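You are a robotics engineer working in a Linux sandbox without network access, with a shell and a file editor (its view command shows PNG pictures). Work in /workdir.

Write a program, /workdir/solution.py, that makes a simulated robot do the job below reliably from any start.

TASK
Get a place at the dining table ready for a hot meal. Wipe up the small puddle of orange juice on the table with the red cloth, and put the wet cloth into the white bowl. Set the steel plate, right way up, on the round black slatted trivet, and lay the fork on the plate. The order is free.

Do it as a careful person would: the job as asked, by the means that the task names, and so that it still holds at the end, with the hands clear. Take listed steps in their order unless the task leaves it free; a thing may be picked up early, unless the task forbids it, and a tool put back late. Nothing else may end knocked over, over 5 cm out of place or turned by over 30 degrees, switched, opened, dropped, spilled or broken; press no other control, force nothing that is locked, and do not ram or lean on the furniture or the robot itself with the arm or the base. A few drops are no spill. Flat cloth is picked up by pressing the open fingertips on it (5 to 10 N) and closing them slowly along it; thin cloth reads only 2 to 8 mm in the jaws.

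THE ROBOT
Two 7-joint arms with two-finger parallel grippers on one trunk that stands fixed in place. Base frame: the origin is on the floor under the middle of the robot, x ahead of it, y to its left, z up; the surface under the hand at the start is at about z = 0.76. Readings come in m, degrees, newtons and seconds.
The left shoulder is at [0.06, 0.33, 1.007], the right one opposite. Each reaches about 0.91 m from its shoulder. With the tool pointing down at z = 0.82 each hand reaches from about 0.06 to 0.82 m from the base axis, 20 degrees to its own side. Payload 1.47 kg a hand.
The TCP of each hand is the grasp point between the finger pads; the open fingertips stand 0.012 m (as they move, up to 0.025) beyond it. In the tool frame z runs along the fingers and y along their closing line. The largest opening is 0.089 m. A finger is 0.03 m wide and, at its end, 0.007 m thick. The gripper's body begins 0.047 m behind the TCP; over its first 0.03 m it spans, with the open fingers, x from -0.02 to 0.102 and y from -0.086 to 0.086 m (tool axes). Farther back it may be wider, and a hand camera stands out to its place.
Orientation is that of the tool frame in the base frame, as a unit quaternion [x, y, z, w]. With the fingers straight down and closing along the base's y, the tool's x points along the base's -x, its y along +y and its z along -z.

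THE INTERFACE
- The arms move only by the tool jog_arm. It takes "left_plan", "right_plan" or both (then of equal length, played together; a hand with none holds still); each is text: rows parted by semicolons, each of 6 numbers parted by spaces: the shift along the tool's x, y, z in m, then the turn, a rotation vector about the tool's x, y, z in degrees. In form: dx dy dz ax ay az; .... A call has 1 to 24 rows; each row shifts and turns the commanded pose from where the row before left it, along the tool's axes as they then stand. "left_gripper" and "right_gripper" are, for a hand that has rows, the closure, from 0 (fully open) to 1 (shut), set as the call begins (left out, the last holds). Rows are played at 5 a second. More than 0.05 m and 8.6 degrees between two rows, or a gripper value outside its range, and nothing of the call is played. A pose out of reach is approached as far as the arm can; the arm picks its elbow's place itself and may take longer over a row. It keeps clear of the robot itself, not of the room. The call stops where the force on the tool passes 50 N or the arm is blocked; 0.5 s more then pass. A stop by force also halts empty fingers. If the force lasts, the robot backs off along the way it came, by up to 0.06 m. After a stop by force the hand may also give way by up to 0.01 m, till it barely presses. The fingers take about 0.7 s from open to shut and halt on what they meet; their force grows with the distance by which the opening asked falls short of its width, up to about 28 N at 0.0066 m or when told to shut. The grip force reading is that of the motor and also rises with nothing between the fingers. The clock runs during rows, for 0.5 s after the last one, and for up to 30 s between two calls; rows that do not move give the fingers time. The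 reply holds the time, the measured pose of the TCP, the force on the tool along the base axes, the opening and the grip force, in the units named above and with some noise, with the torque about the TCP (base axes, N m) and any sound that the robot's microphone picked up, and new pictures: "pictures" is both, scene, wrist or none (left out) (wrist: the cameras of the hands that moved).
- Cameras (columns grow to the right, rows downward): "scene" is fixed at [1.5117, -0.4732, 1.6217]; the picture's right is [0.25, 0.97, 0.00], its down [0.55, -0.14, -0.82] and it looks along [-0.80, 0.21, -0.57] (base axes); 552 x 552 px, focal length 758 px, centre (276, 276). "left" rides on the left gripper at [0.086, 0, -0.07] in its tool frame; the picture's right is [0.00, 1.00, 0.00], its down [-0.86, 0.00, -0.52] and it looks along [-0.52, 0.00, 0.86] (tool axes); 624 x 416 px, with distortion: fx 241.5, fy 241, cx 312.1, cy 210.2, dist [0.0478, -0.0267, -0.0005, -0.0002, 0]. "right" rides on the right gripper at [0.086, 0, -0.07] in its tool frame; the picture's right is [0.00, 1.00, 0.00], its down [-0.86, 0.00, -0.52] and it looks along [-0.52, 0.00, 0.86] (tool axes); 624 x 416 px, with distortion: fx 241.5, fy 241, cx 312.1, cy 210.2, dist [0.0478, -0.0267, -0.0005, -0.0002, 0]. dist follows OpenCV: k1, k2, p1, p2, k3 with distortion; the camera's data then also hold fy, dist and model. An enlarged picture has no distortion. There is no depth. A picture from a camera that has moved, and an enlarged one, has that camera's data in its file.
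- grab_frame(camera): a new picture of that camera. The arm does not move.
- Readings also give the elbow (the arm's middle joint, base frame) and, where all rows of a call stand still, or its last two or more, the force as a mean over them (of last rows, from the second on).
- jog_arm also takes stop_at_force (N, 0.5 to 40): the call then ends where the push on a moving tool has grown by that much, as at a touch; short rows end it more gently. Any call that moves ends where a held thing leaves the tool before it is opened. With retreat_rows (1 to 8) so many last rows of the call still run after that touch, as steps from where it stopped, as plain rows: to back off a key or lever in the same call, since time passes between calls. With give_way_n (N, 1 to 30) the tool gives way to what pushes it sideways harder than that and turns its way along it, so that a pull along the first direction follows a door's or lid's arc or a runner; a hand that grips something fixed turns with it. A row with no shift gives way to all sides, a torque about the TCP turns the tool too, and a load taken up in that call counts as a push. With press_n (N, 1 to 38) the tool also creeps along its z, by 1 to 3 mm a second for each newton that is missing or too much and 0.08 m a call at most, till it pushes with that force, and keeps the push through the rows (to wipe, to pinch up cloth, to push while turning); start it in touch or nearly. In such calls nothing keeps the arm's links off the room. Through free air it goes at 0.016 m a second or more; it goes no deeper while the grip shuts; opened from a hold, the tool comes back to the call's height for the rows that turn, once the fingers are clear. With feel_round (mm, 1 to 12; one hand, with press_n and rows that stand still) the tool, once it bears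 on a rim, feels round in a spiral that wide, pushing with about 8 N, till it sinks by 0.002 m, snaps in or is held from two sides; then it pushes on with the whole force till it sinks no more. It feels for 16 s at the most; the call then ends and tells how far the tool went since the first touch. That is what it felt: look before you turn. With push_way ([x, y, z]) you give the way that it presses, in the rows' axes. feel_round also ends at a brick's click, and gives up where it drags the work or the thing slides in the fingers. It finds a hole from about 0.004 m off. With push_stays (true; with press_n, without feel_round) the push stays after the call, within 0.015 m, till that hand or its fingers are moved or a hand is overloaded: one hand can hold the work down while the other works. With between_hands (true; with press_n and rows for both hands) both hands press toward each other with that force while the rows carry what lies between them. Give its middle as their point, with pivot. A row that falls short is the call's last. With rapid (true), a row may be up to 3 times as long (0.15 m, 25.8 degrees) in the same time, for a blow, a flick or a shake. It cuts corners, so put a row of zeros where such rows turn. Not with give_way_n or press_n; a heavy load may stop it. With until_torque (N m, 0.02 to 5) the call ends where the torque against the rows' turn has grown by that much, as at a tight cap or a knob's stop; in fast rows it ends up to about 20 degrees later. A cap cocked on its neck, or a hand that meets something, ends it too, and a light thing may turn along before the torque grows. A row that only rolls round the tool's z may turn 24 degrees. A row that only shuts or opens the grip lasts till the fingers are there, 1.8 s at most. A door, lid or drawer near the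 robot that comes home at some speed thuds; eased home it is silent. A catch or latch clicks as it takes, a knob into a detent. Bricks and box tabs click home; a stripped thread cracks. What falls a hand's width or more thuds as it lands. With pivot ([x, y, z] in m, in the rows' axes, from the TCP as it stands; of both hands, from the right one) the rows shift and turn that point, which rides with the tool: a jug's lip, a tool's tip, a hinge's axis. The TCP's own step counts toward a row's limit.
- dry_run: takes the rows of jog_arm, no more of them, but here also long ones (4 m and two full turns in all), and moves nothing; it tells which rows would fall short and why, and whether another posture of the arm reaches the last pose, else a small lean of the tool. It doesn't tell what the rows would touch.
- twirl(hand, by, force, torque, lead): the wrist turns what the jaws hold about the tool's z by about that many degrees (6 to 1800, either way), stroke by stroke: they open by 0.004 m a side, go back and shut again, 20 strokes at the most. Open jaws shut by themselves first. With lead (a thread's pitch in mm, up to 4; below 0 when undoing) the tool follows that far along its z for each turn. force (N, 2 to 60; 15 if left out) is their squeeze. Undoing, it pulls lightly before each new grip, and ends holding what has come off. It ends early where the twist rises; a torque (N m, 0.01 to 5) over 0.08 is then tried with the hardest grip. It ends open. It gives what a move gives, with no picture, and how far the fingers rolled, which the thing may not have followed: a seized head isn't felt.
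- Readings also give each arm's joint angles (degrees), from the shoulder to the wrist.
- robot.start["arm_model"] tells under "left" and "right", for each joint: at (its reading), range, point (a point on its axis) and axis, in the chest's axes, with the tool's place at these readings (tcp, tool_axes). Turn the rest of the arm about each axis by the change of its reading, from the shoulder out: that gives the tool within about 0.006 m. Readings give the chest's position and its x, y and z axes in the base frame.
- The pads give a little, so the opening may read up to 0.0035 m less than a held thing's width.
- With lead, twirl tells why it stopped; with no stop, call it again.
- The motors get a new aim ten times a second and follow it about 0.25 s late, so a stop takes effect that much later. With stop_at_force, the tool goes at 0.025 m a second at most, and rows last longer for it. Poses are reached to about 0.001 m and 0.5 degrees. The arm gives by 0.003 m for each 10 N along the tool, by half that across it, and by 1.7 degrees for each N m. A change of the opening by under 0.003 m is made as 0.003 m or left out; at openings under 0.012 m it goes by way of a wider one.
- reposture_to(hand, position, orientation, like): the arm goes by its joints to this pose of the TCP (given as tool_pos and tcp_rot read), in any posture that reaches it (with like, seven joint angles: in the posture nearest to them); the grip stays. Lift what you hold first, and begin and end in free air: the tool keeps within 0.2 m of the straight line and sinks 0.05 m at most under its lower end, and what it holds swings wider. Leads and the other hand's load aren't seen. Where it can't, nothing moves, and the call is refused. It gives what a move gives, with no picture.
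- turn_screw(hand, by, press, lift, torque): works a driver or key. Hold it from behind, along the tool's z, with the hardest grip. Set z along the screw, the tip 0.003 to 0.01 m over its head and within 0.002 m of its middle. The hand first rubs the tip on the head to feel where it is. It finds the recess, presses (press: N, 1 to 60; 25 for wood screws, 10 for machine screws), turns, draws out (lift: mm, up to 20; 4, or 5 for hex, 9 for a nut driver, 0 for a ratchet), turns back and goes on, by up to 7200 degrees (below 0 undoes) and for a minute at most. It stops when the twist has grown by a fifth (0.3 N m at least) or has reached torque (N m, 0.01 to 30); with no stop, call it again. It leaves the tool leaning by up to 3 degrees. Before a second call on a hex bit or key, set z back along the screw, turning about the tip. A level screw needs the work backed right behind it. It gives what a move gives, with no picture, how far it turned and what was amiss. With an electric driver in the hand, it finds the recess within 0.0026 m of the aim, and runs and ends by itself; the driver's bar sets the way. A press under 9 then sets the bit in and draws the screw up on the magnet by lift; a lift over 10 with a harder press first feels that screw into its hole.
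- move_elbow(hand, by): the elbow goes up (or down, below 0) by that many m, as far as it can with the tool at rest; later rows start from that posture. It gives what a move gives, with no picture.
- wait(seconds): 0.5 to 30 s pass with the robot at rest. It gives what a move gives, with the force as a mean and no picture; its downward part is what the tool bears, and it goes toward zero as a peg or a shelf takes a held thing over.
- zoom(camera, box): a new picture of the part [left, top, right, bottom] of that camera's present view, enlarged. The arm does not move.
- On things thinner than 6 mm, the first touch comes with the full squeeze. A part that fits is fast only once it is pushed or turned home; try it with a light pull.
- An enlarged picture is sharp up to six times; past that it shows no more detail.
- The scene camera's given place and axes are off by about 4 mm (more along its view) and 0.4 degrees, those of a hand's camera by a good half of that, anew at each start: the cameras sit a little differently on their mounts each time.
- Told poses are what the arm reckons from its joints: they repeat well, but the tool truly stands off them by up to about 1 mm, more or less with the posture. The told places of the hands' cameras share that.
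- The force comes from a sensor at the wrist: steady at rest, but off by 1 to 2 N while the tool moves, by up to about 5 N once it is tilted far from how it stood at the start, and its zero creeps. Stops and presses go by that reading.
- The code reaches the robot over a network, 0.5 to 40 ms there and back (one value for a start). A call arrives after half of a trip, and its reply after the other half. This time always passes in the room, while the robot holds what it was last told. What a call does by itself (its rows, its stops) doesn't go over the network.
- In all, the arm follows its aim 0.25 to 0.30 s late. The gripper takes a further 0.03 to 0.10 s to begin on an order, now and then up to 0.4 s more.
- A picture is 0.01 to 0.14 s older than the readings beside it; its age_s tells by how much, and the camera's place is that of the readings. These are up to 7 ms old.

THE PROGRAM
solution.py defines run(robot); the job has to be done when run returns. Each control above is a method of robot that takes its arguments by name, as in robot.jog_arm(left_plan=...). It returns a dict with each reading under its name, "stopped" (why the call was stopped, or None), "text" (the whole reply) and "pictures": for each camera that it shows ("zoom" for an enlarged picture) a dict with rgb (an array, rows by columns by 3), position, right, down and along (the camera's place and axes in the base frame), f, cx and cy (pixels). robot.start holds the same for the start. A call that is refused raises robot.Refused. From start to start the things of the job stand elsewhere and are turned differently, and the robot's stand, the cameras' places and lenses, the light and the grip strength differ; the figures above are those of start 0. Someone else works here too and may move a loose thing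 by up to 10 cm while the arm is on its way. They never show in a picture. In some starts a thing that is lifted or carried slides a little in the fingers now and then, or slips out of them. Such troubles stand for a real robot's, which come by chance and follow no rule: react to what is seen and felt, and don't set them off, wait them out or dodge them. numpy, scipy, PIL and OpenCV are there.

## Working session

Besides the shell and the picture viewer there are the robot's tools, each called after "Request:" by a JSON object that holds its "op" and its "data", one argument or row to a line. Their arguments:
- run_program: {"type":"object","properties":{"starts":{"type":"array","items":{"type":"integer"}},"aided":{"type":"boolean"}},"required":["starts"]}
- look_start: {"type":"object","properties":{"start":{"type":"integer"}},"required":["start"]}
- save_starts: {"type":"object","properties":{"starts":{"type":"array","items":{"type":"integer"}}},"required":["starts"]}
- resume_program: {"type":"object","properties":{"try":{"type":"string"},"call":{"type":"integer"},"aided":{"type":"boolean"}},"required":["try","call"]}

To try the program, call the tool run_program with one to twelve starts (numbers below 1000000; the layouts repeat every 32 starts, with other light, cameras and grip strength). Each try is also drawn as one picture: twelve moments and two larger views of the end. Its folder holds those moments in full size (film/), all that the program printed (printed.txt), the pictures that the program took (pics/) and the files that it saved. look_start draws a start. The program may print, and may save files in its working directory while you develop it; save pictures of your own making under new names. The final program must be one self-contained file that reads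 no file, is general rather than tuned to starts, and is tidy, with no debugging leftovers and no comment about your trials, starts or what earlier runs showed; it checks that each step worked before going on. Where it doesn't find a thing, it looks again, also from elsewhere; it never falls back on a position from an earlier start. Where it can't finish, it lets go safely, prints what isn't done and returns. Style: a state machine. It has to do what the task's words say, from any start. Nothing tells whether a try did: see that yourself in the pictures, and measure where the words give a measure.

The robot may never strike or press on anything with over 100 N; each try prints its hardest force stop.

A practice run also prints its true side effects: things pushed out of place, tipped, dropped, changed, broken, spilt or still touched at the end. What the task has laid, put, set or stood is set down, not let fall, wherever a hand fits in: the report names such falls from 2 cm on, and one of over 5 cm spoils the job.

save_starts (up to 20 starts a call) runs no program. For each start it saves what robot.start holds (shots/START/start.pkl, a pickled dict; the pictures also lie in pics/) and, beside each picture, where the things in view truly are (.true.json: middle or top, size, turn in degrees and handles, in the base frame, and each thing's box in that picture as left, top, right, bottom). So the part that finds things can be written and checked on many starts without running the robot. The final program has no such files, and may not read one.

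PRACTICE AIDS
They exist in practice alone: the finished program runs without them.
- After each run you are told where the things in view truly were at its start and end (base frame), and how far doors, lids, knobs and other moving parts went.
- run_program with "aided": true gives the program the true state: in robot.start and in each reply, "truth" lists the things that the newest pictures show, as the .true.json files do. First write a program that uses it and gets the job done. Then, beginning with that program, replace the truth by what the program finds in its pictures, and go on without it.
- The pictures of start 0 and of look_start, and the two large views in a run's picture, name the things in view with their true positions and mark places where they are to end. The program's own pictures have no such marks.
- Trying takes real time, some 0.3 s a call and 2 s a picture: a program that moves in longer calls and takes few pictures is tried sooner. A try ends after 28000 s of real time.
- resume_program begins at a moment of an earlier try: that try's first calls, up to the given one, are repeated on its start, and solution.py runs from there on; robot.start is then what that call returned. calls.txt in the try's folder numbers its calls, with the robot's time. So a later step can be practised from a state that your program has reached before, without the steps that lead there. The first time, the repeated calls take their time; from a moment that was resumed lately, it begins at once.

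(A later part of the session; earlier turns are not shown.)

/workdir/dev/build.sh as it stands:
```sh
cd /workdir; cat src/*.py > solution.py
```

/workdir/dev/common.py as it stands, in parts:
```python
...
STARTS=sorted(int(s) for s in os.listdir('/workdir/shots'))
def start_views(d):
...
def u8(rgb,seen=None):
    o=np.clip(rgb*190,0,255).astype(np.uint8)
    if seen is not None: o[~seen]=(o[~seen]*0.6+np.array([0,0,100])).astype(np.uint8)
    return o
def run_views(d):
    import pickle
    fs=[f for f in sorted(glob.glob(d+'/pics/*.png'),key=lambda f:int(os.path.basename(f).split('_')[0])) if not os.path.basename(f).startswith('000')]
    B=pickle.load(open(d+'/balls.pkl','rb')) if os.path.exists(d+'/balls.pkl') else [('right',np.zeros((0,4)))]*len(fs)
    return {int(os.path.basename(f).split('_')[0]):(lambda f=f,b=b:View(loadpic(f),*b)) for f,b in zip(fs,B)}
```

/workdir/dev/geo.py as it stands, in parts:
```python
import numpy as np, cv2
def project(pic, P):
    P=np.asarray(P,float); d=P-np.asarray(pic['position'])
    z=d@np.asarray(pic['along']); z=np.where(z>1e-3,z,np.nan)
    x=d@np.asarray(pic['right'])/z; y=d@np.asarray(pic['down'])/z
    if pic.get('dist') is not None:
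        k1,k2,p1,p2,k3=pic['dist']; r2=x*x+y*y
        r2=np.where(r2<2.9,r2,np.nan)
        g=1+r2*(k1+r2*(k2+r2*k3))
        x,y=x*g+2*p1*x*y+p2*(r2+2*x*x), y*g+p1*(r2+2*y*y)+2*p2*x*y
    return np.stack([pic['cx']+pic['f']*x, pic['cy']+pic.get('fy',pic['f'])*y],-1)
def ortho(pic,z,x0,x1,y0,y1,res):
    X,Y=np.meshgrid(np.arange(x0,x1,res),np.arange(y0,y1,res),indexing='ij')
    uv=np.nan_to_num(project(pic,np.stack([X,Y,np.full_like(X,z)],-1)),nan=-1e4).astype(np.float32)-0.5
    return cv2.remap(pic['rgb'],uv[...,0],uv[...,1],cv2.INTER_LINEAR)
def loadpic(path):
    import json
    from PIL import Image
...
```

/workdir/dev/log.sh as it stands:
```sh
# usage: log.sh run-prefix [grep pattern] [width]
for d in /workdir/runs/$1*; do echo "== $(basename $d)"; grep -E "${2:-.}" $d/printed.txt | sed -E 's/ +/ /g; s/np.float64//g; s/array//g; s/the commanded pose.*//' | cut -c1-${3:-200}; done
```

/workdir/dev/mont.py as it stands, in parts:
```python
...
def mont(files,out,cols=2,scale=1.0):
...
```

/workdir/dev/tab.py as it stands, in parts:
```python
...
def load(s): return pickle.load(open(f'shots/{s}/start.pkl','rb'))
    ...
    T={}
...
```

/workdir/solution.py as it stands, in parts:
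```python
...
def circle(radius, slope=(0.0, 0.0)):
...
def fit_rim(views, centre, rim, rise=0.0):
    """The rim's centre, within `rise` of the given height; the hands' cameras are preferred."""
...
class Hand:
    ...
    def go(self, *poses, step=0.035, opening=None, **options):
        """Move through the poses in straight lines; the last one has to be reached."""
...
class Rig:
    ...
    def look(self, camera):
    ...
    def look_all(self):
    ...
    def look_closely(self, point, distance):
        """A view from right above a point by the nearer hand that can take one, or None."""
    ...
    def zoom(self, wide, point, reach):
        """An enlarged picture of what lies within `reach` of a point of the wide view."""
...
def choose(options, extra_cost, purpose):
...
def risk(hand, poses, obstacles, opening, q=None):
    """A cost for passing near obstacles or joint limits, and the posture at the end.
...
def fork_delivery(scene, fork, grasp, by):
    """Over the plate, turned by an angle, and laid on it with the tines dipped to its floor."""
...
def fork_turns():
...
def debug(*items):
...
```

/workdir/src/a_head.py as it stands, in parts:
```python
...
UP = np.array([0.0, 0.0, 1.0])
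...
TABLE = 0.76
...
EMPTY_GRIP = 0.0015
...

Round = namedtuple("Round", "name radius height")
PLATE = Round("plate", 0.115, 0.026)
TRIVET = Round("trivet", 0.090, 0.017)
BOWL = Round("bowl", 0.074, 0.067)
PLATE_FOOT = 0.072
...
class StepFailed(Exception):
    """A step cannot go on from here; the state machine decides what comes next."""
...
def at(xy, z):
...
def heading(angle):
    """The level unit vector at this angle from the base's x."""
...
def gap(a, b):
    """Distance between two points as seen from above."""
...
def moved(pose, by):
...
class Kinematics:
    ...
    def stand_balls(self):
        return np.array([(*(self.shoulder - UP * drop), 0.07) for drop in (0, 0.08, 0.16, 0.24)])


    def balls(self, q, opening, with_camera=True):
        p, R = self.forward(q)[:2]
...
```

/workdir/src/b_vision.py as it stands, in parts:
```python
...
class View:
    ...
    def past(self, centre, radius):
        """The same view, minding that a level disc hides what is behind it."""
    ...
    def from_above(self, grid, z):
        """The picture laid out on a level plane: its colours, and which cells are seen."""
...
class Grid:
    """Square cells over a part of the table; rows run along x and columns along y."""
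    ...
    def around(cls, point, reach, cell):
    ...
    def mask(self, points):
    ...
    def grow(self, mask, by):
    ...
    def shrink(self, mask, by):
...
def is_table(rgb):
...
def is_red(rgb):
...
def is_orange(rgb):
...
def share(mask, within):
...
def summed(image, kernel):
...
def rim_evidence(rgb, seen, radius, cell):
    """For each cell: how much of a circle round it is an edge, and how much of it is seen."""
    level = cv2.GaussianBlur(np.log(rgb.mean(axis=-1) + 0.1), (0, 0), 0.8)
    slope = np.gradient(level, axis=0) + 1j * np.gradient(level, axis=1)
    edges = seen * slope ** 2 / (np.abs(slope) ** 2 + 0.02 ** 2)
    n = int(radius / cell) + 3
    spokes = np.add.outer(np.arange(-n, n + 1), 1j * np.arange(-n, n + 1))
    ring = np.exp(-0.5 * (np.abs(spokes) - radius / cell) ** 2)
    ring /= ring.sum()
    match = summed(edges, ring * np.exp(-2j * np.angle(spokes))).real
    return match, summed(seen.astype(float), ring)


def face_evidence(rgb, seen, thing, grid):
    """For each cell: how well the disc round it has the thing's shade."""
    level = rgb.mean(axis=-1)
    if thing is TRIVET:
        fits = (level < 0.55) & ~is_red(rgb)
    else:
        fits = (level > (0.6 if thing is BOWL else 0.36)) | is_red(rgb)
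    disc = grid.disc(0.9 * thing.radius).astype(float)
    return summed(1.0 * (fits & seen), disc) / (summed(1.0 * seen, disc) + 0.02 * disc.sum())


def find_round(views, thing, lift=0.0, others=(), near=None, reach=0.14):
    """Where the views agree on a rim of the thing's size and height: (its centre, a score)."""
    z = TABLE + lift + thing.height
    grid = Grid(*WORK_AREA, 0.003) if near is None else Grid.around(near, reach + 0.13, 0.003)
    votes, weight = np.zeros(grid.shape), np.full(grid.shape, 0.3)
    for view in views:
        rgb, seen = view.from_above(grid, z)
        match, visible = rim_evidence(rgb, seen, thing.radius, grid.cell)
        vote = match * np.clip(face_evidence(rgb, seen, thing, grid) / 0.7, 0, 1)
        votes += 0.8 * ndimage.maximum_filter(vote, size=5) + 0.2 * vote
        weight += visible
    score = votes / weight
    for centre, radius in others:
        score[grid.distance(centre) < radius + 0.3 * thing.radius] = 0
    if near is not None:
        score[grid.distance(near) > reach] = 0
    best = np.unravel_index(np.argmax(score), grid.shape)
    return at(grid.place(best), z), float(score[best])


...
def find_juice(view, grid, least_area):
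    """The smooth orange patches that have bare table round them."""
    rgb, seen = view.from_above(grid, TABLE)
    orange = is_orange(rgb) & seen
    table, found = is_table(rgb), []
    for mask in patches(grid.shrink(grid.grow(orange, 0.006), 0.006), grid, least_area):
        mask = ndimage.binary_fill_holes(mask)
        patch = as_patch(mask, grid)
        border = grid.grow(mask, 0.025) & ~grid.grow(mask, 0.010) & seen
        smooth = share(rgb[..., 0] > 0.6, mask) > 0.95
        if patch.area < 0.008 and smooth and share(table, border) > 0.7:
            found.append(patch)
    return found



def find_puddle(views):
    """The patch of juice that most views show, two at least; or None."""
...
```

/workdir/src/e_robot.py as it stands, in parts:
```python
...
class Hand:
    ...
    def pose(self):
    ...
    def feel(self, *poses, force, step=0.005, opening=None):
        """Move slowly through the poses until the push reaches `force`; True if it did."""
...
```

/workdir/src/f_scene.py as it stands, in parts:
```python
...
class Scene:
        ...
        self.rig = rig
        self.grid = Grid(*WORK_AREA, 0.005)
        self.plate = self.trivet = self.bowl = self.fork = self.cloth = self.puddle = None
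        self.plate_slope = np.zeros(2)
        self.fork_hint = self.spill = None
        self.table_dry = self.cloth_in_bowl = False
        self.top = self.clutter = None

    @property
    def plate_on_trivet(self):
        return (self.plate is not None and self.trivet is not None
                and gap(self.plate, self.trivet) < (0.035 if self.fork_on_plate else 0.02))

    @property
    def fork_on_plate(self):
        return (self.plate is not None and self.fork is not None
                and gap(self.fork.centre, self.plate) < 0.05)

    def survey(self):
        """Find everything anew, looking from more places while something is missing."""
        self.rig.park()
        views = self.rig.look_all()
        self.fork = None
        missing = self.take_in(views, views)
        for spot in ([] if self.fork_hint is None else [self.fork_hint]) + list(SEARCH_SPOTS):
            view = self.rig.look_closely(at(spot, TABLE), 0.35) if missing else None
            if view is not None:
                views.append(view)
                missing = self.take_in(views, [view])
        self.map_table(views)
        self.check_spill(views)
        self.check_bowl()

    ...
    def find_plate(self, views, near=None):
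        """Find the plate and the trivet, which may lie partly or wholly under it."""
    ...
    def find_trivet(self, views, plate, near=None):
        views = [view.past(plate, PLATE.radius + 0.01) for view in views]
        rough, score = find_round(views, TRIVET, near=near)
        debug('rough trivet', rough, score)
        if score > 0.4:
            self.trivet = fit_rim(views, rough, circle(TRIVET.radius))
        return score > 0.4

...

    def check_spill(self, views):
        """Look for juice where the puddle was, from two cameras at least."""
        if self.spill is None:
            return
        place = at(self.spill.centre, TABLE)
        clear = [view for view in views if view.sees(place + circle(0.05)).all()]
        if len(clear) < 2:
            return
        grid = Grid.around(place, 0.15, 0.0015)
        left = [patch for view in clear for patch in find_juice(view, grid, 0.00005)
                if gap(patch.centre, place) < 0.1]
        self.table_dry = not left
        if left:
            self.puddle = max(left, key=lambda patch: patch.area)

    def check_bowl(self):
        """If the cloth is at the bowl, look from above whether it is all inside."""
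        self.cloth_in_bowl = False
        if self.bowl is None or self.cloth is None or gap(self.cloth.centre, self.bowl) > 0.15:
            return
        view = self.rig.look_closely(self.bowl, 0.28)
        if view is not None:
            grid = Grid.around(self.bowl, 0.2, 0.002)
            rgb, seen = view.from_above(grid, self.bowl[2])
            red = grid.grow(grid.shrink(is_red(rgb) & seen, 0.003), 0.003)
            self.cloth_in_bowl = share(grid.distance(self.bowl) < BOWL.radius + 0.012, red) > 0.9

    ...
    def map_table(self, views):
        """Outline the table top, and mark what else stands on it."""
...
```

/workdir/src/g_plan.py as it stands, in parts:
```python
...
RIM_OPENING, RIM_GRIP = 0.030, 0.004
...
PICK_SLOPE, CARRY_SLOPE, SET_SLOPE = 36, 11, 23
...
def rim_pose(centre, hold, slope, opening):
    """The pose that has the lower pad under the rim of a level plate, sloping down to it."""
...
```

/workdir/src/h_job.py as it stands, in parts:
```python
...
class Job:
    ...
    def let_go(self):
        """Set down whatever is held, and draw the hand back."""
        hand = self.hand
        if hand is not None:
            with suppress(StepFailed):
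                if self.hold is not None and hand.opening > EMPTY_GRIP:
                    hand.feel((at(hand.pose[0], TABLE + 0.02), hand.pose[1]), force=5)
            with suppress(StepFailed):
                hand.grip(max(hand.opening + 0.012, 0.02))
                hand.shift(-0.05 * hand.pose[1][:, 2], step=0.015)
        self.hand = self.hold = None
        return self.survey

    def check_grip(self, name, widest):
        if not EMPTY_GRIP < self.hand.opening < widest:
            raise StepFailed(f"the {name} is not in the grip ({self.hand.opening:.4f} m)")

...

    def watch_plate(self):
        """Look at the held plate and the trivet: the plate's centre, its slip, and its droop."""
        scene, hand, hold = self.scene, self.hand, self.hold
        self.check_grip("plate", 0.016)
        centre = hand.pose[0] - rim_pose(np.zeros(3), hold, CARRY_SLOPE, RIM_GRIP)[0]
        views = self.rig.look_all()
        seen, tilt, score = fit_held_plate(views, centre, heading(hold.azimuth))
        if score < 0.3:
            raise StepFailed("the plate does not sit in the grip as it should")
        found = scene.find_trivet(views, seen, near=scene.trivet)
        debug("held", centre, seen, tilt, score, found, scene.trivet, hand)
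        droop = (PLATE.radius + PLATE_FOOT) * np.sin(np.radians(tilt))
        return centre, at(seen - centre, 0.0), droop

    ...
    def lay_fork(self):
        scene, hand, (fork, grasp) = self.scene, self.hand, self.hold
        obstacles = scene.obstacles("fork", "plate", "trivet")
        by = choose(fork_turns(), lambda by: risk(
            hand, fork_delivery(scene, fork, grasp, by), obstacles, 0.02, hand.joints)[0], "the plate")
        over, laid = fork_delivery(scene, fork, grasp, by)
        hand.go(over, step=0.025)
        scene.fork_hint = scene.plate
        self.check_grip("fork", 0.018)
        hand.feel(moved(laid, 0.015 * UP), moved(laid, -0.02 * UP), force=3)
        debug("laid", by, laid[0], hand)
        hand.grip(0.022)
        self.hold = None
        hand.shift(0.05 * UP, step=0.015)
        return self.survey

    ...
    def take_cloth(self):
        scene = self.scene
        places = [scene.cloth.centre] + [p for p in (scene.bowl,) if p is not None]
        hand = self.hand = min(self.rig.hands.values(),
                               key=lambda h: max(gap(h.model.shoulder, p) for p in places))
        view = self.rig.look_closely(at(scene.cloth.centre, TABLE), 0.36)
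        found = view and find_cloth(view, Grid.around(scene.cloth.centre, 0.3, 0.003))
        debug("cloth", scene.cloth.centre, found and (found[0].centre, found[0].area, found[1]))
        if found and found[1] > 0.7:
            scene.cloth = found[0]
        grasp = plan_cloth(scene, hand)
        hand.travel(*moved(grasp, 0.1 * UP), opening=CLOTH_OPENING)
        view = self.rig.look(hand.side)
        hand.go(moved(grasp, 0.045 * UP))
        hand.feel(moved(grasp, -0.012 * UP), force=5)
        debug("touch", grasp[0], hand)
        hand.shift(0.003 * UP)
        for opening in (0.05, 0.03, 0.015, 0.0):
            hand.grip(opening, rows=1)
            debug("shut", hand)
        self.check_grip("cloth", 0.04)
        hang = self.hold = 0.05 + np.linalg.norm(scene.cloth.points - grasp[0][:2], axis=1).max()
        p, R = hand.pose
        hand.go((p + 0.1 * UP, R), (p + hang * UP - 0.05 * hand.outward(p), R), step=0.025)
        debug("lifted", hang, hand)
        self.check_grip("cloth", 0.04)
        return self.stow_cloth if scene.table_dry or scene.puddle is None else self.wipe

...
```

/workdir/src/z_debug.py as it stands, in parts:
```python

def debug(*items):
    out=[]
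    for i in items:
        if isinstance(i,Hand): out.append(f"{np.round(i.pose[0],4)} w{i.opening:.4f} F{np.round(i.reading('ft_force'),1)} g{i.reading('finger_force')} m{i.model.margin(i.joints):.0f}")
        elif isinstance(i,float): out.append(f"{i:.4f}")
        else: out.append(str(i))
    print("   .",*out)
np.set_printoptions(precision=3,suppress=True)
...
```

View /workdir/dev/m.png

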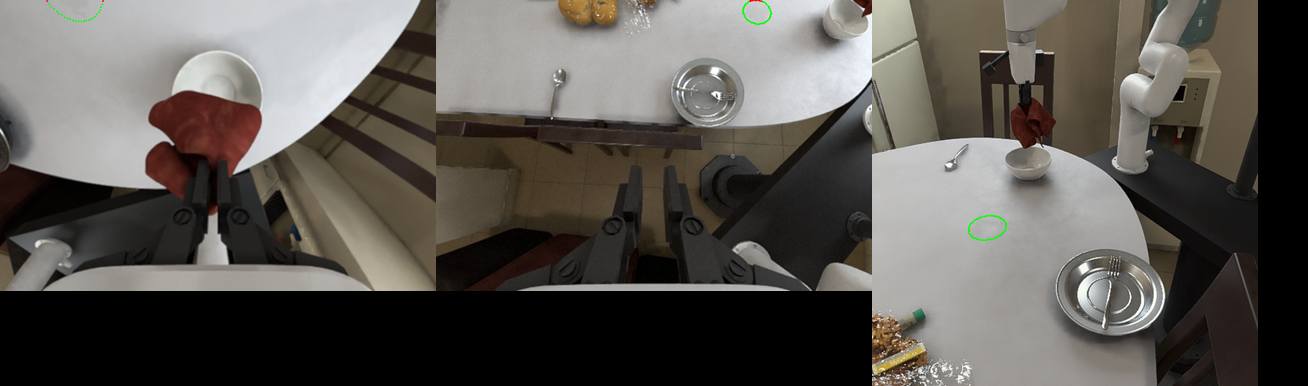

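```bash
cd /workdir && grep -n "rough trivet\|survey\|take_\|set_" runs/015_start1/printed.txt | cut -c1-80 | head -60; ls runs/015_start1/pics/*scene.png | xargs -n1 basename | tr '\n' ' '; grep -n "rough trivet\|survey\|take_\|set_" runs/015_start10/printed.txt | cut -c1-80 | head -60; ls runs/015_start10/pics/*scene.png | xargs -n1 basename | tr '\n' ' '
```

```text
1:   0.0 s  survey
3:   . rough trivet [0.369 0.175 0.777] 0.7863
6:   7.2 s  take_plate
9:   . rough trivet [0.366 0.175 0.777] 0.7000
14:  24.7 s  set_plate
15:   . rough trivet [0.369 0.175 0.777] 0.7618
17:   . rough trivet [0.367 0.177 0.777] 0.6641
19:   . rough trivet [0.367 0.168 0.777] 0.4175
23:  38.0 s  survey
25:   . rough trivet [0.369 0.139 0.777] 0.3984
28:  43.9 s  take_fork
37:  69.3 s  survey
39:   . rough trivet [0.372 0.139 0.777] 0.4213
42:  75.5 s  take_plate
45:   . rough trivet [0.369 0.136 0.777] 0.4310
50:  92.6 s  set_plate
51:   . rough trivet [0.366 0.17  0.777] 0.5539
55: 100.8 s  survey
57:   . rough trivet [0.366 0.142 0.777] 0.4677
60: 105.5 s  take_plate
63:   . rough trivet [0.39  0.208 0.777] 0.5034
68: 121.5 s  set_plate
69:   . rough trivet [0.364 0.173 0.777] 0.6077
73: 129.6 s  survey
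75:   . rough trivet [0.366 0.136 0.777] 0.3823
78: 134.1 s  take_cloth
93: 178.7 s  survey
95:   . rough trivet [0.363 0.136 0.777] 0.4073
98: 187.8 s  take_plate
101:   . rough trivet [0.381 0.208 0.777] 0.4961
106: 207.1 s  set_plate
107:   . rough trivet [0.366 0.173 0.777] 0.6329
111: 213.4 s  survey
113:   . rough trivet [0.36  0.142 0.777] 0.4275
000_scene.png 008_scene.png 015_scene.png 025_scene.png 029_scene.png 033_scene.png 045_scene.png 074_scene.png 081_scene.png 091_scene.png 103_scene.png 109_scene.png 118_scene.png 129_scene.png 155_scene.png 159_scene.png 170_scene.png 183_scene.png 192_scene.png 202_scene.png 1:   0.0 s  survey
3:   . rough trivet [0.369 0.217 0.777] 0.7815
6:   7.4 s  take_plate
9:   . rough trivet [0.372 0.214 0.777] 0.6795
14:  28.4 s  set_plate
15:   . rough trivet [0.371 0.218 0.777] 0.7333
17:   . rough trivet [0.368 0.219 0.777] 0.6075
19:   . rough trivet [0.371 0.213 0.777] 0.4413
23:  42.0 s  survey
25:   . rough trivet [0.375 0.193 0.777] 0.4448
28:  49.9 s  take_plate
31:   . rough trivet [0.375 0.196 0.777] 0.4405
36:  65.5 s  set_plate
37:   . rough trivet [0.368 0.218 0.777] 0.5200
41:  71.9 s  survey
43:   . rough trivet [0.357 0.187 0.777] 0.3021
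46:  76.5 s  take_fork
55: 104.8 s  survey
57:   . rough trivet [0.357 0.184 0.777] 0.2946
60: 110.4 s  take_cloth
75: 154.7 s  survey
77:   . rough trivet [0.36  0.181 0.777] 0.3583
000_scene.png 008_scene.png 015_scene.png 025_scene.png 029_scene.png 033_scene.png 045_scene.png 051_scene.png 060_scene.png 071_scene.png 102_scene.png 129_scene.png 133_scene.png 144_scene.png 
```

```bash
cd /workdir && cat > dev/t8.py <<'E'
exec(open('/workdir/dev/common.py').read())
ims=[]
for run,n,plate,cand in (('015_start1',74,(0.367,0.175),(0.372,0.139)),('015_start1',91,(0.367,0.175),(0.366,0.17)),('015_start10',45,(0.369,0.217),(0.375,0.193)),('015_start5',74,(0.52,0.076),(0.555,0.088))):
    V=run_views('runs/'+run)
    g=Grid.around(plate,0.2,0.002)
    for k in (n-2,n-1,n):
        v=V[k]().past(at(plate,0.803),PLATE.radius+0.01)
        rgb,seen=v.from_above(g,0.777)
        im=u8(rgb).copy(); im[~seen,2]=np.minimum(255,im[~seen,2].astype(int)+70)
        c=(np.array(cand)-g.low)/g.cell
        for a in range(0,360,6):
            p=c+45*heading(a)[:2]; im[int(p[0]),int(p[1])]=(0,255,0)
        ims.append(im)
mont(ims,'dev/m.png',6,1.1)
E
python dev/t8.py
```

```text
(no output)
```

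View /workdir/dev/m.png

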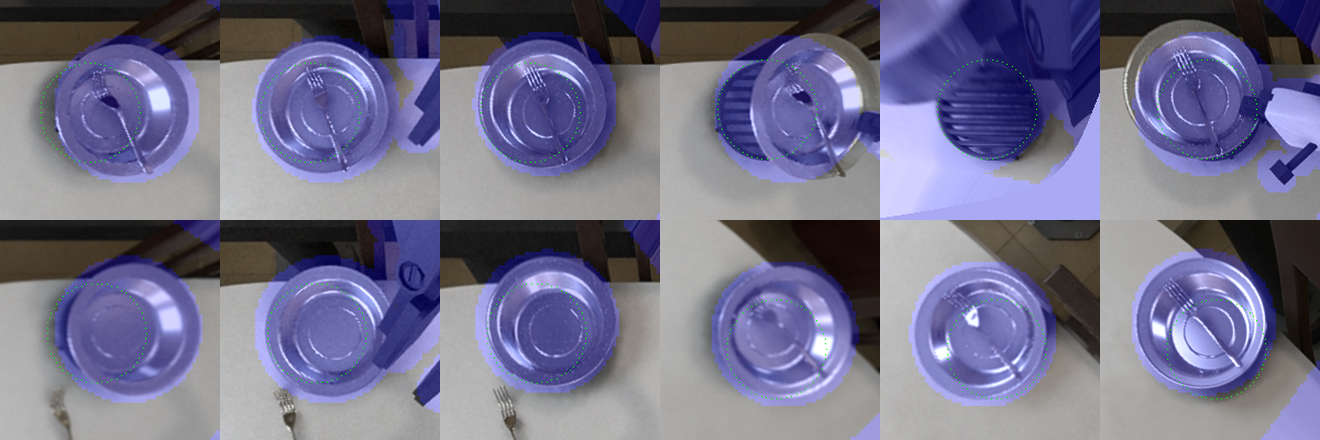

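```bash
cd /workdir && cat dev/tab.py | head -30; cat > dev/t9.py <<'E'
exec(open('/workdir/dev/common.py').read())
SC=0.02; LV=0.55
def rim_evidence(rgb, seen, radius, cell):
    level = cv2.GaussianBlur(np.log(rgb.mean(axis=-1) + 0.1), (0, 0), 0.8)
    slope = np.gradient(level, axis=0) + 1j * np.gradient(level, axis=1)
    edges = seen * slope ** 2 / (np.abs(slope) ** 2 + SC ** 2)
    n = int(radius / cell) + 3
    spokes = np.add.outer(np.arange(-n, n + 1), 1j * np.arange(-n, n + 1))
    ring = np.exp(-0.5 * (np.abs(spokes) - radius / cell) ** 2)
    ring /= ring.sum()
    match = summed(edges, ring * np.exp(-2j * np.angle(spokes))).real
    return match, summed(seen.astype(float), ring)
def face_evidence(rgb, seen, thing, grid):
    level = rgb.mean(axis=-1)
    fits = (level < LV) & ~is_red(rgb)
    disc = grid.disc(0.9 * thing.radius).astype(float)
    return summed(1.0 * (fits & seen), disc) / (summed(1.0 * seen, disc) + 0.02 * disc.sum())
cases=[]
for run,ns,plate in (('015_start1',(45,74,103,129,183),(0.367,0.175)),('015_start10',(45,71,102,144),(0.369,0.217)),('015_start5',(45,74,147),(0.52,0.076))):
    V=run_views('runs/'+run)
    for n in ns: cases.append([V[k]().past(at(plate,0.803),PLATE.radius+0.01) for k in (n-2,n-1,n)])
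true=[]
for run in ('015_start1','015_start10','015_start5'):
    V=run_views('runs/'+run); true.append([V[k]() for k in (6,7,8)])
for s in STARTS[::2]:
    true.append(list(start_views(load(s)).values()))
for SC,LV in ((0.02,0.55),(0.06,0.55),(0.1,0.55),(0.06,0.45),(0.1,0.45),(0.06,0.38)):
    print(SC,LV,'false',np.array([find_round(c,TRIVET)[1] for c in cases]).round(2))
    print('     true',np.sort([find_round(c,TRIVET)[1] for c in true]).round(2))
E
python dev/t9.py
```

```text
import pickle, json, numpy as np
def load(s): return pickle.load(open(f'shots/{s}/start.pkl','rb'))
def truth(s):
    T={}
    for c in ('scene','left','right'):
        for t in json.load(open(f'shots/{s}/pics/000_{c}.true.json'))['things']: T.setdefault(t['name'],t)
    return T
if __name__=='__main__':
  for s in range(32):
    T=truth(s); d=load(s)
    o=f'{s:2d} '
    for n in ('red cloth','cereal bowl','steel plate','trivet','fork'):
        t=T.get(n)
        if t is None: o+=f'{n}:none '; continue
        o+=f"{n[:2]}{np.round(t['centre'][:2],2).tolist()}"
        if n=='red cloth': o+=f" top{t['top_z']:.3f} op{t['lies_open']} "
        elif n=='fork': o+=f" y{t['yaw']:.0f} t{t['tilt']} {t['size']} {t['foot_top_z']}"
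        else: o+=f" {t['size'][0]},{t['size'][2]} t{t['tilt']} "
    print(o, set(T)-{'red cloth','cereal bowl','steel plate','trivet','fork'})
  for s in range(32):
    d=load(s); print(s,d['left_tool_pos'],d['right_tool_pos'],d['left_tcp_rot'],np.round(d['pictures']['scene']['position'],2),d['pictures']['scene']['f'],d['chest position'])
0.02 0.55 false [0.43 0.45 0.45 0.44 0.43 0.38 0.35 0.34 0.39 0.36 0.36 0.36]
     true [0.65 0.73 0.74 0.76 0.76 0.77 0.78 0.78 0.79 0.79 0.79 0.79 0.79 0.8  0.8  0.8  0.8  0.81 0.81 0.81 0.81 0.81 0.81 0.81 0.82 0.82 0.82 0.82 0.82]
0.06 0.55 false [0.2  0.2  0.22 0.2  0.2  0.19 0.19 0.19 0.19 0.25 0.25 0.25]
     true [0.54 0.63 0.63 0.65 0.66 0.66 0.67 0.68 0.68 0.68 0.68 0.68 0.69 0.69 0.69 0.69 0.7  0.7  0.7  0.7  0.7  0.7  0.71 0.71 0.72 0.72 0.72 0.72 0.72]
0.1 0.55 false [0.16 0.16 0.16 0.16 0.14 0.16 0.16 0.15 0.16 0.19 0.19 0.19]
     true [0.45 0.52 0.53 0.54 0.55 0.55 0.56 0.57 0.57 0.57 0.57 0.58 0.58 0.58 0.58 0.58 0.58 0.59 0.59 0.59 0.59 0.6  0.6  0.6  0.61 0.61 0.61 0.62 0.62]
0.06 0.45 false [0.18 0.18 0.21 0.18 0.15 0.18 0.18 0.18 0.17 0.25 0.25 0.25]
     true [0.54 0.63 0.63 0.65 0.66 0.66 0.67 0.68 0.68 0.68 0.68 0.68 0.69 0.69 0.69 0.69 0.7  0.7  0.7  0.7  0.7  0.7  0.71 0.71 0.72 0.72 0.72 0.72 0.72]
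0.1 0.45 false [0.16 0.16 0.16 0.16 0.14 0.16 0.16 0.15 0.16 0.19 0.19 0.19]
     true [0.45 0.52 0.53 0.54 0.55 0.55 0.56 0.57 0.57 0.57 0.57 0.58 0.58 0.58 0.58 0.58 0.58 0.59 0.59 0.59 0.59 0.6  0.6  0.6  0.61 0.61 0.61 0.62 0.62]
0.06 0.38 false [0.18 0.18 0.19 0.18 0.15 0.17 0.17 0.17 0.17 0.25 0.25 0.25]
     true [0.54 0.58 0.63 0.63 0.63 0.64 0.64 0.66 0.66 0.67 0.67 0.67 0.68 0.68 0.68 0.68 0.69 0.69 0.69 0.7  0.7  0.7  0.7  0.7  0.7  0.71 0.72 0.72 0.72]
```

```bash
cd /workdir && sh dev/log.sh 015_start1 "^ +[0-9]+\.[0-9] s|shut|lifted|touch|wiped|down|dry|laid|^ {10}" 110 | grep -v "plate \[" | head -120
```

```text
== 015_start1
 0.0 s survey
 7.2 s take_plate
 . shut [ 0.408 -0.246 0.791] w0.0133 F[1.5 1.3 2.5] g24.8 m41
 . lifted [ 0.41 -0.258 0.835] w0.0065 F[ 0.7 0.9 -2.3] g24.6 m51
 24.7 s set_plate
 . down [0.379 0.062 0.802] [0.38 0.062 0.805] w0.0075 F[ 0.8 -0.8 4.3] g25.0 m47
 38.0 s survey
 43.9 s take_fork
 . touch [0.658 0.097 0.787] [0.658 0.097 0.786] w0.0347 F[0.6 0.2 1.2] g0.0 m50
 . shut [0.657 0.097 0.788] w0.0085 F[0.1 0.3 0.2] g24.5 m51
 . lifted [0.601 0.11 0.851] w0.0085 F[ 0. 0.1 -0.6] g25.0 m67
 61.3 s lay_fork
 . laid 30 [0.384 0.172 0.815] [0.384 0.171 0.82 ] w0.0085 F[-0.2 0.6 0.7] g25.0 m31
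 69.3 s survey
 75.5 s take_plate
 . shut [0.399 0.263 0.809] w0.0133 F[0.4 0.3 1.8] g25.1 m48
 . lifted [0.402 0.274 0.84 ] w0.0065 F[ 0.3 0.6 -1.9] g24.5 m59
 92.6 s set_plate
 . down [0.401 0.275 0.802] [0.401 0.276 0.804] w0.0082 F[2.1 1.7 5.1] g24.9 m56
 100.8 s survey
 105.5 s take_plate
 . shut [0.38 0.277 0.809] w0.0150 F[1.1 0.3 2.6] g16.7 m38
 . lifted [0.379 0.286 0.841] w0.0075 F[ 0.1 0.4 -2.5] g25.4 m48
 121.5 s set_plate
 . down [0.376 0.273 0.802] [0.376 0.272 0.805] w0.0088 F[0.8 2.7 6.2] g25.3 m43
 129.6 s survey
 134.1 s take_cloth
 . touch [ 0.864 -0.147 0.782] [ 0.866 -0.145 0.793] w0.0704 F[0.1 0.1 2.5] g0.7 m27
 . shut [ 0.865 -0.147 0.795] w0.0479 F[-0.4 -0.3 2.8] g0.5 m28
 . shut [ 0.865 -0.147 0.797] w0.0289 F[ 0.5 -0.3 3.7] g0.5 m28
 . shut [ 0.865 -0.146 0.797] w0.0156 F[ 0.8 -0.5 3.8] g3.6 m28
 . shut [ 0.865 -0.147 0.797] w0.0095 F[ 0.9 -0.4 3.6] g24.1 m28
 . lifted 0.2044 [ 0.816 -0.156 0.996] w0.0095 F[ 1.1 0.3 -0.8] g23.7 m45
 152.1 s wipe
 . touch [ 0.756 -0.044 0.792] [ 0.757 -0.044 0.805] w0.0095 F[0.3 0.5 1.9] g22.4 m43
 . wiped [ 0.754 -0.043 0.801] w0.0095 F[-1.3 -0.3 4.9] g23.0 m44
 . dry True [ 0.708 -0.021] 0.0031
 169.0 s stow_cloth
 . down [ 0.649 -0.289 0.821] [ 0.649 -0.289 0.826] w0.0092 F[ 0.4 -0.1 2.1] g22.7 m68
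 178.7 s survey
 187.8 s take_plate
 . shut [0.372 0.267 0.808] w0.0150 F[0.7 0.1 2.7] g15.4 m36
 . lifted [0.373 0.279 0.84 ] w0.0071 F[ 0.4 0.5 -2.2] g22.9 m46
 207.1 s set_plate
 . down [0.376 0.277 0.802] [0.376 0.277 0.805] w0.0088 F[0.5 1.8 5. ] g25.1 m44
 213.4 s survey
 222.7 s finish
== 015_start10
 0.0 s survey
 7.4 s take_plate
 . shut [ 0.463 -0.25 0.791] w0.0143 F[-0.3 0.6 -1.4] g23.9 m55
 . lifted [ 0.465 -0.26 0.84 ] w0.0065 F[ 0.1 0.7 -5.8] g27.7 m57
 28.4 s set_plate
 . down [0.406 0.125 0.802] [0.407 0.126 0.806] w0.0089 F[ 0.6 -1. 0.2] g28.5 m53
 42.0 s survey
 49.9 s take_plate
 . shut [0.381 0.325 0.808] w0.0140 F[ 1.5 -1.2 1.7] g22.9 m42
 . lifted [0.382 0.336 0.836] w0.0076 F[ 0.9 -0.4 -2.8] g28.1 m54
 65.5 s set_plate
 . down [0.376 0.319 0.802] [0.376 0.319 0.805] w0.0084 F[1.6 1.8 3.9] g28.3 m48
 71.9 s survey
 76.5 s take_fork
 . touch [0.581 0.154 0.786] [0.581 0.153 0.787] w0.0348 F[-0.2 0.5 0.5] g0.1 m68
 . shut [0.582 0.154 0.79 ] w0.0084 F[0.1 0. 0.1] g27.4 m68
 . lifted [0.6 0.148 0.852] w0.0084 F[-0.1 0.1 -0.7] g27.7 m59
 97.3 s lay_fork
 . laid 0 [0.386 0.218 0.818] [0.386 0.218 0.823] w0.0084 F[-0.2 0.3 0.9] g28.2 m30
 104.8 s survey
 110.4 s take_cloth
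 . touch [ 0.86 -0.103 0.782] [ 0.86 -0.103 0.789] w0.0699 F[-1.6 0.5 1.2] g0.4 m24
 . shut [ 0.86 -0.104 0.792] w0.0497 F[-1.5 0.4 2. ] g0.6 m24
 . shut [ 0.86 -0.103 0.793] w0.0281 F[-2. 0.2 3.5] g0.8 m24
 . shut [ 0.861 -0.103 0.793] w0.0173 F[-2.1 0.3 3.5] g9.4 m24
 . shut [ 0.86 -0.103 0.794] w0.0132 F[-1.3 0.4 2.9] g27.5 m24
 . lifted 0.2072 [ 0.811 -0.116 0.998] w0.0127 F[-1.8 0.6 0.4] g27.4 m43
 129.2 s wipe
 . touch [ 0.73 -0.032 0.792] [ 0.731 -0.032 0.804] w0.0124 F[-1. 0.6 1.8] g26.4 m51
 . wiped [ 0.728 -0.03 0.801] w0.0124 F[-1.6 1. 4. ] g26.3 m52
 . dry True [0.706 0.029] 0.0030
 145.6 s stow_cloth
 . down [ 0.648 -0.237 0.821] [ 0.648 -0.238 0.824] w0.0124 F[-0.1 0. 2.8] g25.8 m67
 154.7 s survey
 164.1 s finish
```

```bash
cd /workdir && python - <<'E'
import re
def sub(f,a,b,n=1):
    s=open(f).read(); assert s.count(a)>=1,(f,a); open(f,'w').write(s.replace(a,b,n))
sub('src/a_head.py','''Round = namedtuple("Round", "name radius height")
PLATE = Round("plate", 0.115, 0.026)
TRIVET = Round("trivet", 0.090, 0.017)
BOWL = Round("bowl", 0.074, 0.067)''','''# "contrast" is the step in brightness at the rim; the trivet's tells it from a shadow.
Round = namedtuple("Round", "name radius height contrast")
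PLATE = Round("plate", 0.115, 0.026, 0.02)
TRIVET = Round("trivet", 0.090, 0.017, 0.075)
BOWL = Round("bowl", 0.074, 0.067, 0.02)''')
sub('src/a_head.py','''0.16, 0.24)])


    def balls''','''0.16, 0.24)])

    def balls''')
sub('src/b_vision.py','def rim_evidence(rgb, seen, radius, cell):','def rim_evidence(rgb, seen, thing, cell):')
sub('src/b_vision.py','''0.02 ** 2)
    n = int(radius / cell) + 3''','''thing.contrast ** 2)
    n = int(thing.radius / cell) + 3''')
sub('src/b_vision.py','(np.abs(spokes) - radius / cell)','(np.abs(spokes) - thing.radius / cell)')
sub('src/b_vision.py','rim_evidence(rgb, seen, thing.radius, grid.cell)','rim_evidence(rgb, seen, thing, grid.cell)')
sub('src/b_vision.py','fits = (level < 0.55) & ~is_red(rgb)','fits = (level < 0.45) & ~is_red(rgb)')
sub('src/b_vision.py','''    return found



def find_puddle''','''    return found


def find_puddle''')
sub('src/f_scene.py','''        if score > 0.4:
            self.trivet = fit_rim(views, rough, circle(TRIVET.radius))
        return score > 0.4''','''        if score < 0.33:
            return False
        self.trivet = fit_rim(views, rough, circle(TRIVET.radius))
        return True''')
s=open('src/f_scene.py').read()
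a=s.index('    def check_spill'); b=s.index('    def check_bowl')
s=s[:a]+'''    def check_spill(self, views):
        """Look for juice, enlarged, in those fresh views in which the puddle's place is bare."""
        if self.spill is None:
            return
        place = at(self.spill.centre, TABLE)
        grid = Grid.around(place, 0.15, 0.0015)
        spot, clear = grid.grow(grid.mask(self.spill.points), 0.01), []
        for view in views:
            rgb, seen = view.from_above(grid, TABLE)
            bare = share(seen & (is_table(rgb) | is_orange(rgb)), spot)
            debug("bare", view.camera, bare)
            if bare > 0.9:
                clear.append(self.rig.zoom(view, place, 0.15))
        left = [patch for view in clear for patch in find_juice(view, grid, 0.00005)
                if gap(patch.centre, place) < 0.1]
        if clear:
            self.table_dry = not left
            self.puddle = max(left, key=lambda patch: patch.area, default=self.puddle)

'''+s[b:]
s=s.replace('''        views = self.rig.look_all()
        self.fork = None
''','''        views = self.rig.look_all()
        self.check_spill(views)
        self.fork = None
''').replace('''        self.map_table(views)
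        self.check_spill(views)
''','''        self.map_table(views)
''')
open('src/f_scene.py','w').write(s)

# job
sub('src/h_job.py','''        view = self.rig.look(hand.side)
        hand.go(moved(grasp, 0.045 * UP))''','''        rgb, seen = self.rig.look(hand.side).from_above(scene.grid, TABLE + 0.012)
        still = share(is_red(rgb), seen & scene.grid.shrink(scene.grid.mask(scene.cloth.points), 0.01))
        debug("still", still)
        if still < 0.75 and not scene.cloth_at_bowl:
            raise StepFailed("the cloth is no longer where it was")
        hand.go(moved(grasp, 0.045 * UP))''')
sub('src/f_scene.py','''    def survey(self):''','''    @property
    def cloth_at_bowl(self):
        return (self.bowl is not None and self.cloth is not None
                and gap(self.cloth.centre, self.bowl) < 0.15)

    def survey(self):''')
sub('src/f_scene.py','''        if self.bowl is None or self.cloth is None or gap(self.cloth.centre, self.bowl) > 0.15:
            return
        view = self.rig.look_closely(self.bowl, 0.28)
''','''        view = self.rig.look_closely(self.bowl, 0.28) if self.cloth_at_bowl else None
''')
sub('src/h_job.py','''        obstacles = scene.obstacles("fork", "plate", "trivet")
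        by = choose(fork_turns(), lambda by: risk(
            hand, fork_delivery(scene, fork, grasp, by), obstacles, 0.02, hand.joints)[0], "the plate")
        over, laid = fork_delivery(scene, fork, grasp, by)
        hand.go(over, step=0.025)
        scene.fork_hint = scene.plate
        self.check_grip("fork", 0.018)
''','''        for _ in range(3):
            obstacles, planned = scene.obstacles("fork", "plate", "trivet"), scene.plate
            by = choose(fork_turns(), lambda by: risk(
                hand, fork_delivery(scene, fork, grasp, by), obstacles, 0.02, hand.joints)[0],
                "the plate")
            over, laid = fork_delivery(scene, fork, grasp, by)
            hand.go(over, step=0.025)
            scene.fork_hint = scene.plate
            self.check_grip("fork", 0.018)
            scene.find_plate(self.rig.look_all(), near=planned)
            debug("plate", planned, scene.plate)
            if scene.plate is None:
                raise StepFailed("the plate is no longer where it was")
            if gap(scene.plate, planned) < 0.012:
                break
''')
E
sh dev/build.sh; python -c "import ast;ast.parse(open('solution.py').read())"
```

```text
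(no output)
```

```bash
cd /workdir && python - <<'E'
def sub(f,a,b,n=1):
    s=open(f).read(); assert s.count(a)>=1,(f,a); open(f,'w').write(s.replace(a,b,n))
sub('src/h_job.py','''                if self.hold is not None and hand.opening > EMPTY_GRIP:
                    hand.feel((at(hand.pose[0], TABLE + 0.02), hand.pose[1]), force=5)
''','''                if self.hold is not None and hand.opening > EMPTY_GRIP:
                    hand.feel(self.way_down(), force=8)
''')
sub('src/h_job.py','''    def check_grip(self''','''    def way_down(self):
        """The pose that would rest the hand's load on the table right below it."""
        if isinstance(self.hold, RimHold):
            centre = at(self.held_plate(), TABLE + PLATE.height)
            return rim_pose(centre, self.hold, PICK_SLOPE, RIM_GRIP)
        p, R = self.hand.pose
        return at(p, TABLE + 0.02), R

    def check_grip(self''')
sub('src/h_job.py','''    def watch_plate(self):''','''    def held_plate(self):
        """Where the plate's centre should be, going by the pose of the hand."""
        return self.hand.pose[0] - rim_pose(np.zeros(3), self.hold, CARRY_SLOPE, RIM_GRIP)[0]

    def watch_plate(self):''')
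sub('src/h_job.py','''        centre = hand.pose[0] - rim_pose(np.zeros(3), hold, CARRY_SLOPE, RIM_GRIP)[0]
        views = self.rig.look_all()''','''        centre, views = self.held_plate(), self.rig.look_all()''')
# keep debug text out of the tool reply
s=open('src/z_debug.py').read()
s=s.replace('''    print("   .",*out)''','''    print("   .",*out,file=_LOG,flush=True)''')
s=s.replace("def debug(*items):","_LOG=open('log.txt','w')\n_print=print\ndef print(*a,**k):\n    _print(*a,**k)\n    if 'file' not in k: _print(*a,file=_LOG,flush=True)\n\ndef debug(*items):")
open('src/z_debug.py','w').write(s)
E
sed -i 's#\$d/printed.txt#$( [ -f $d/log.txt ] \&\& echo $d/log.txt || echo $d/printed.txt )#' dev/log.sh; sh dev/build.sh
```

```text
(no output)
```

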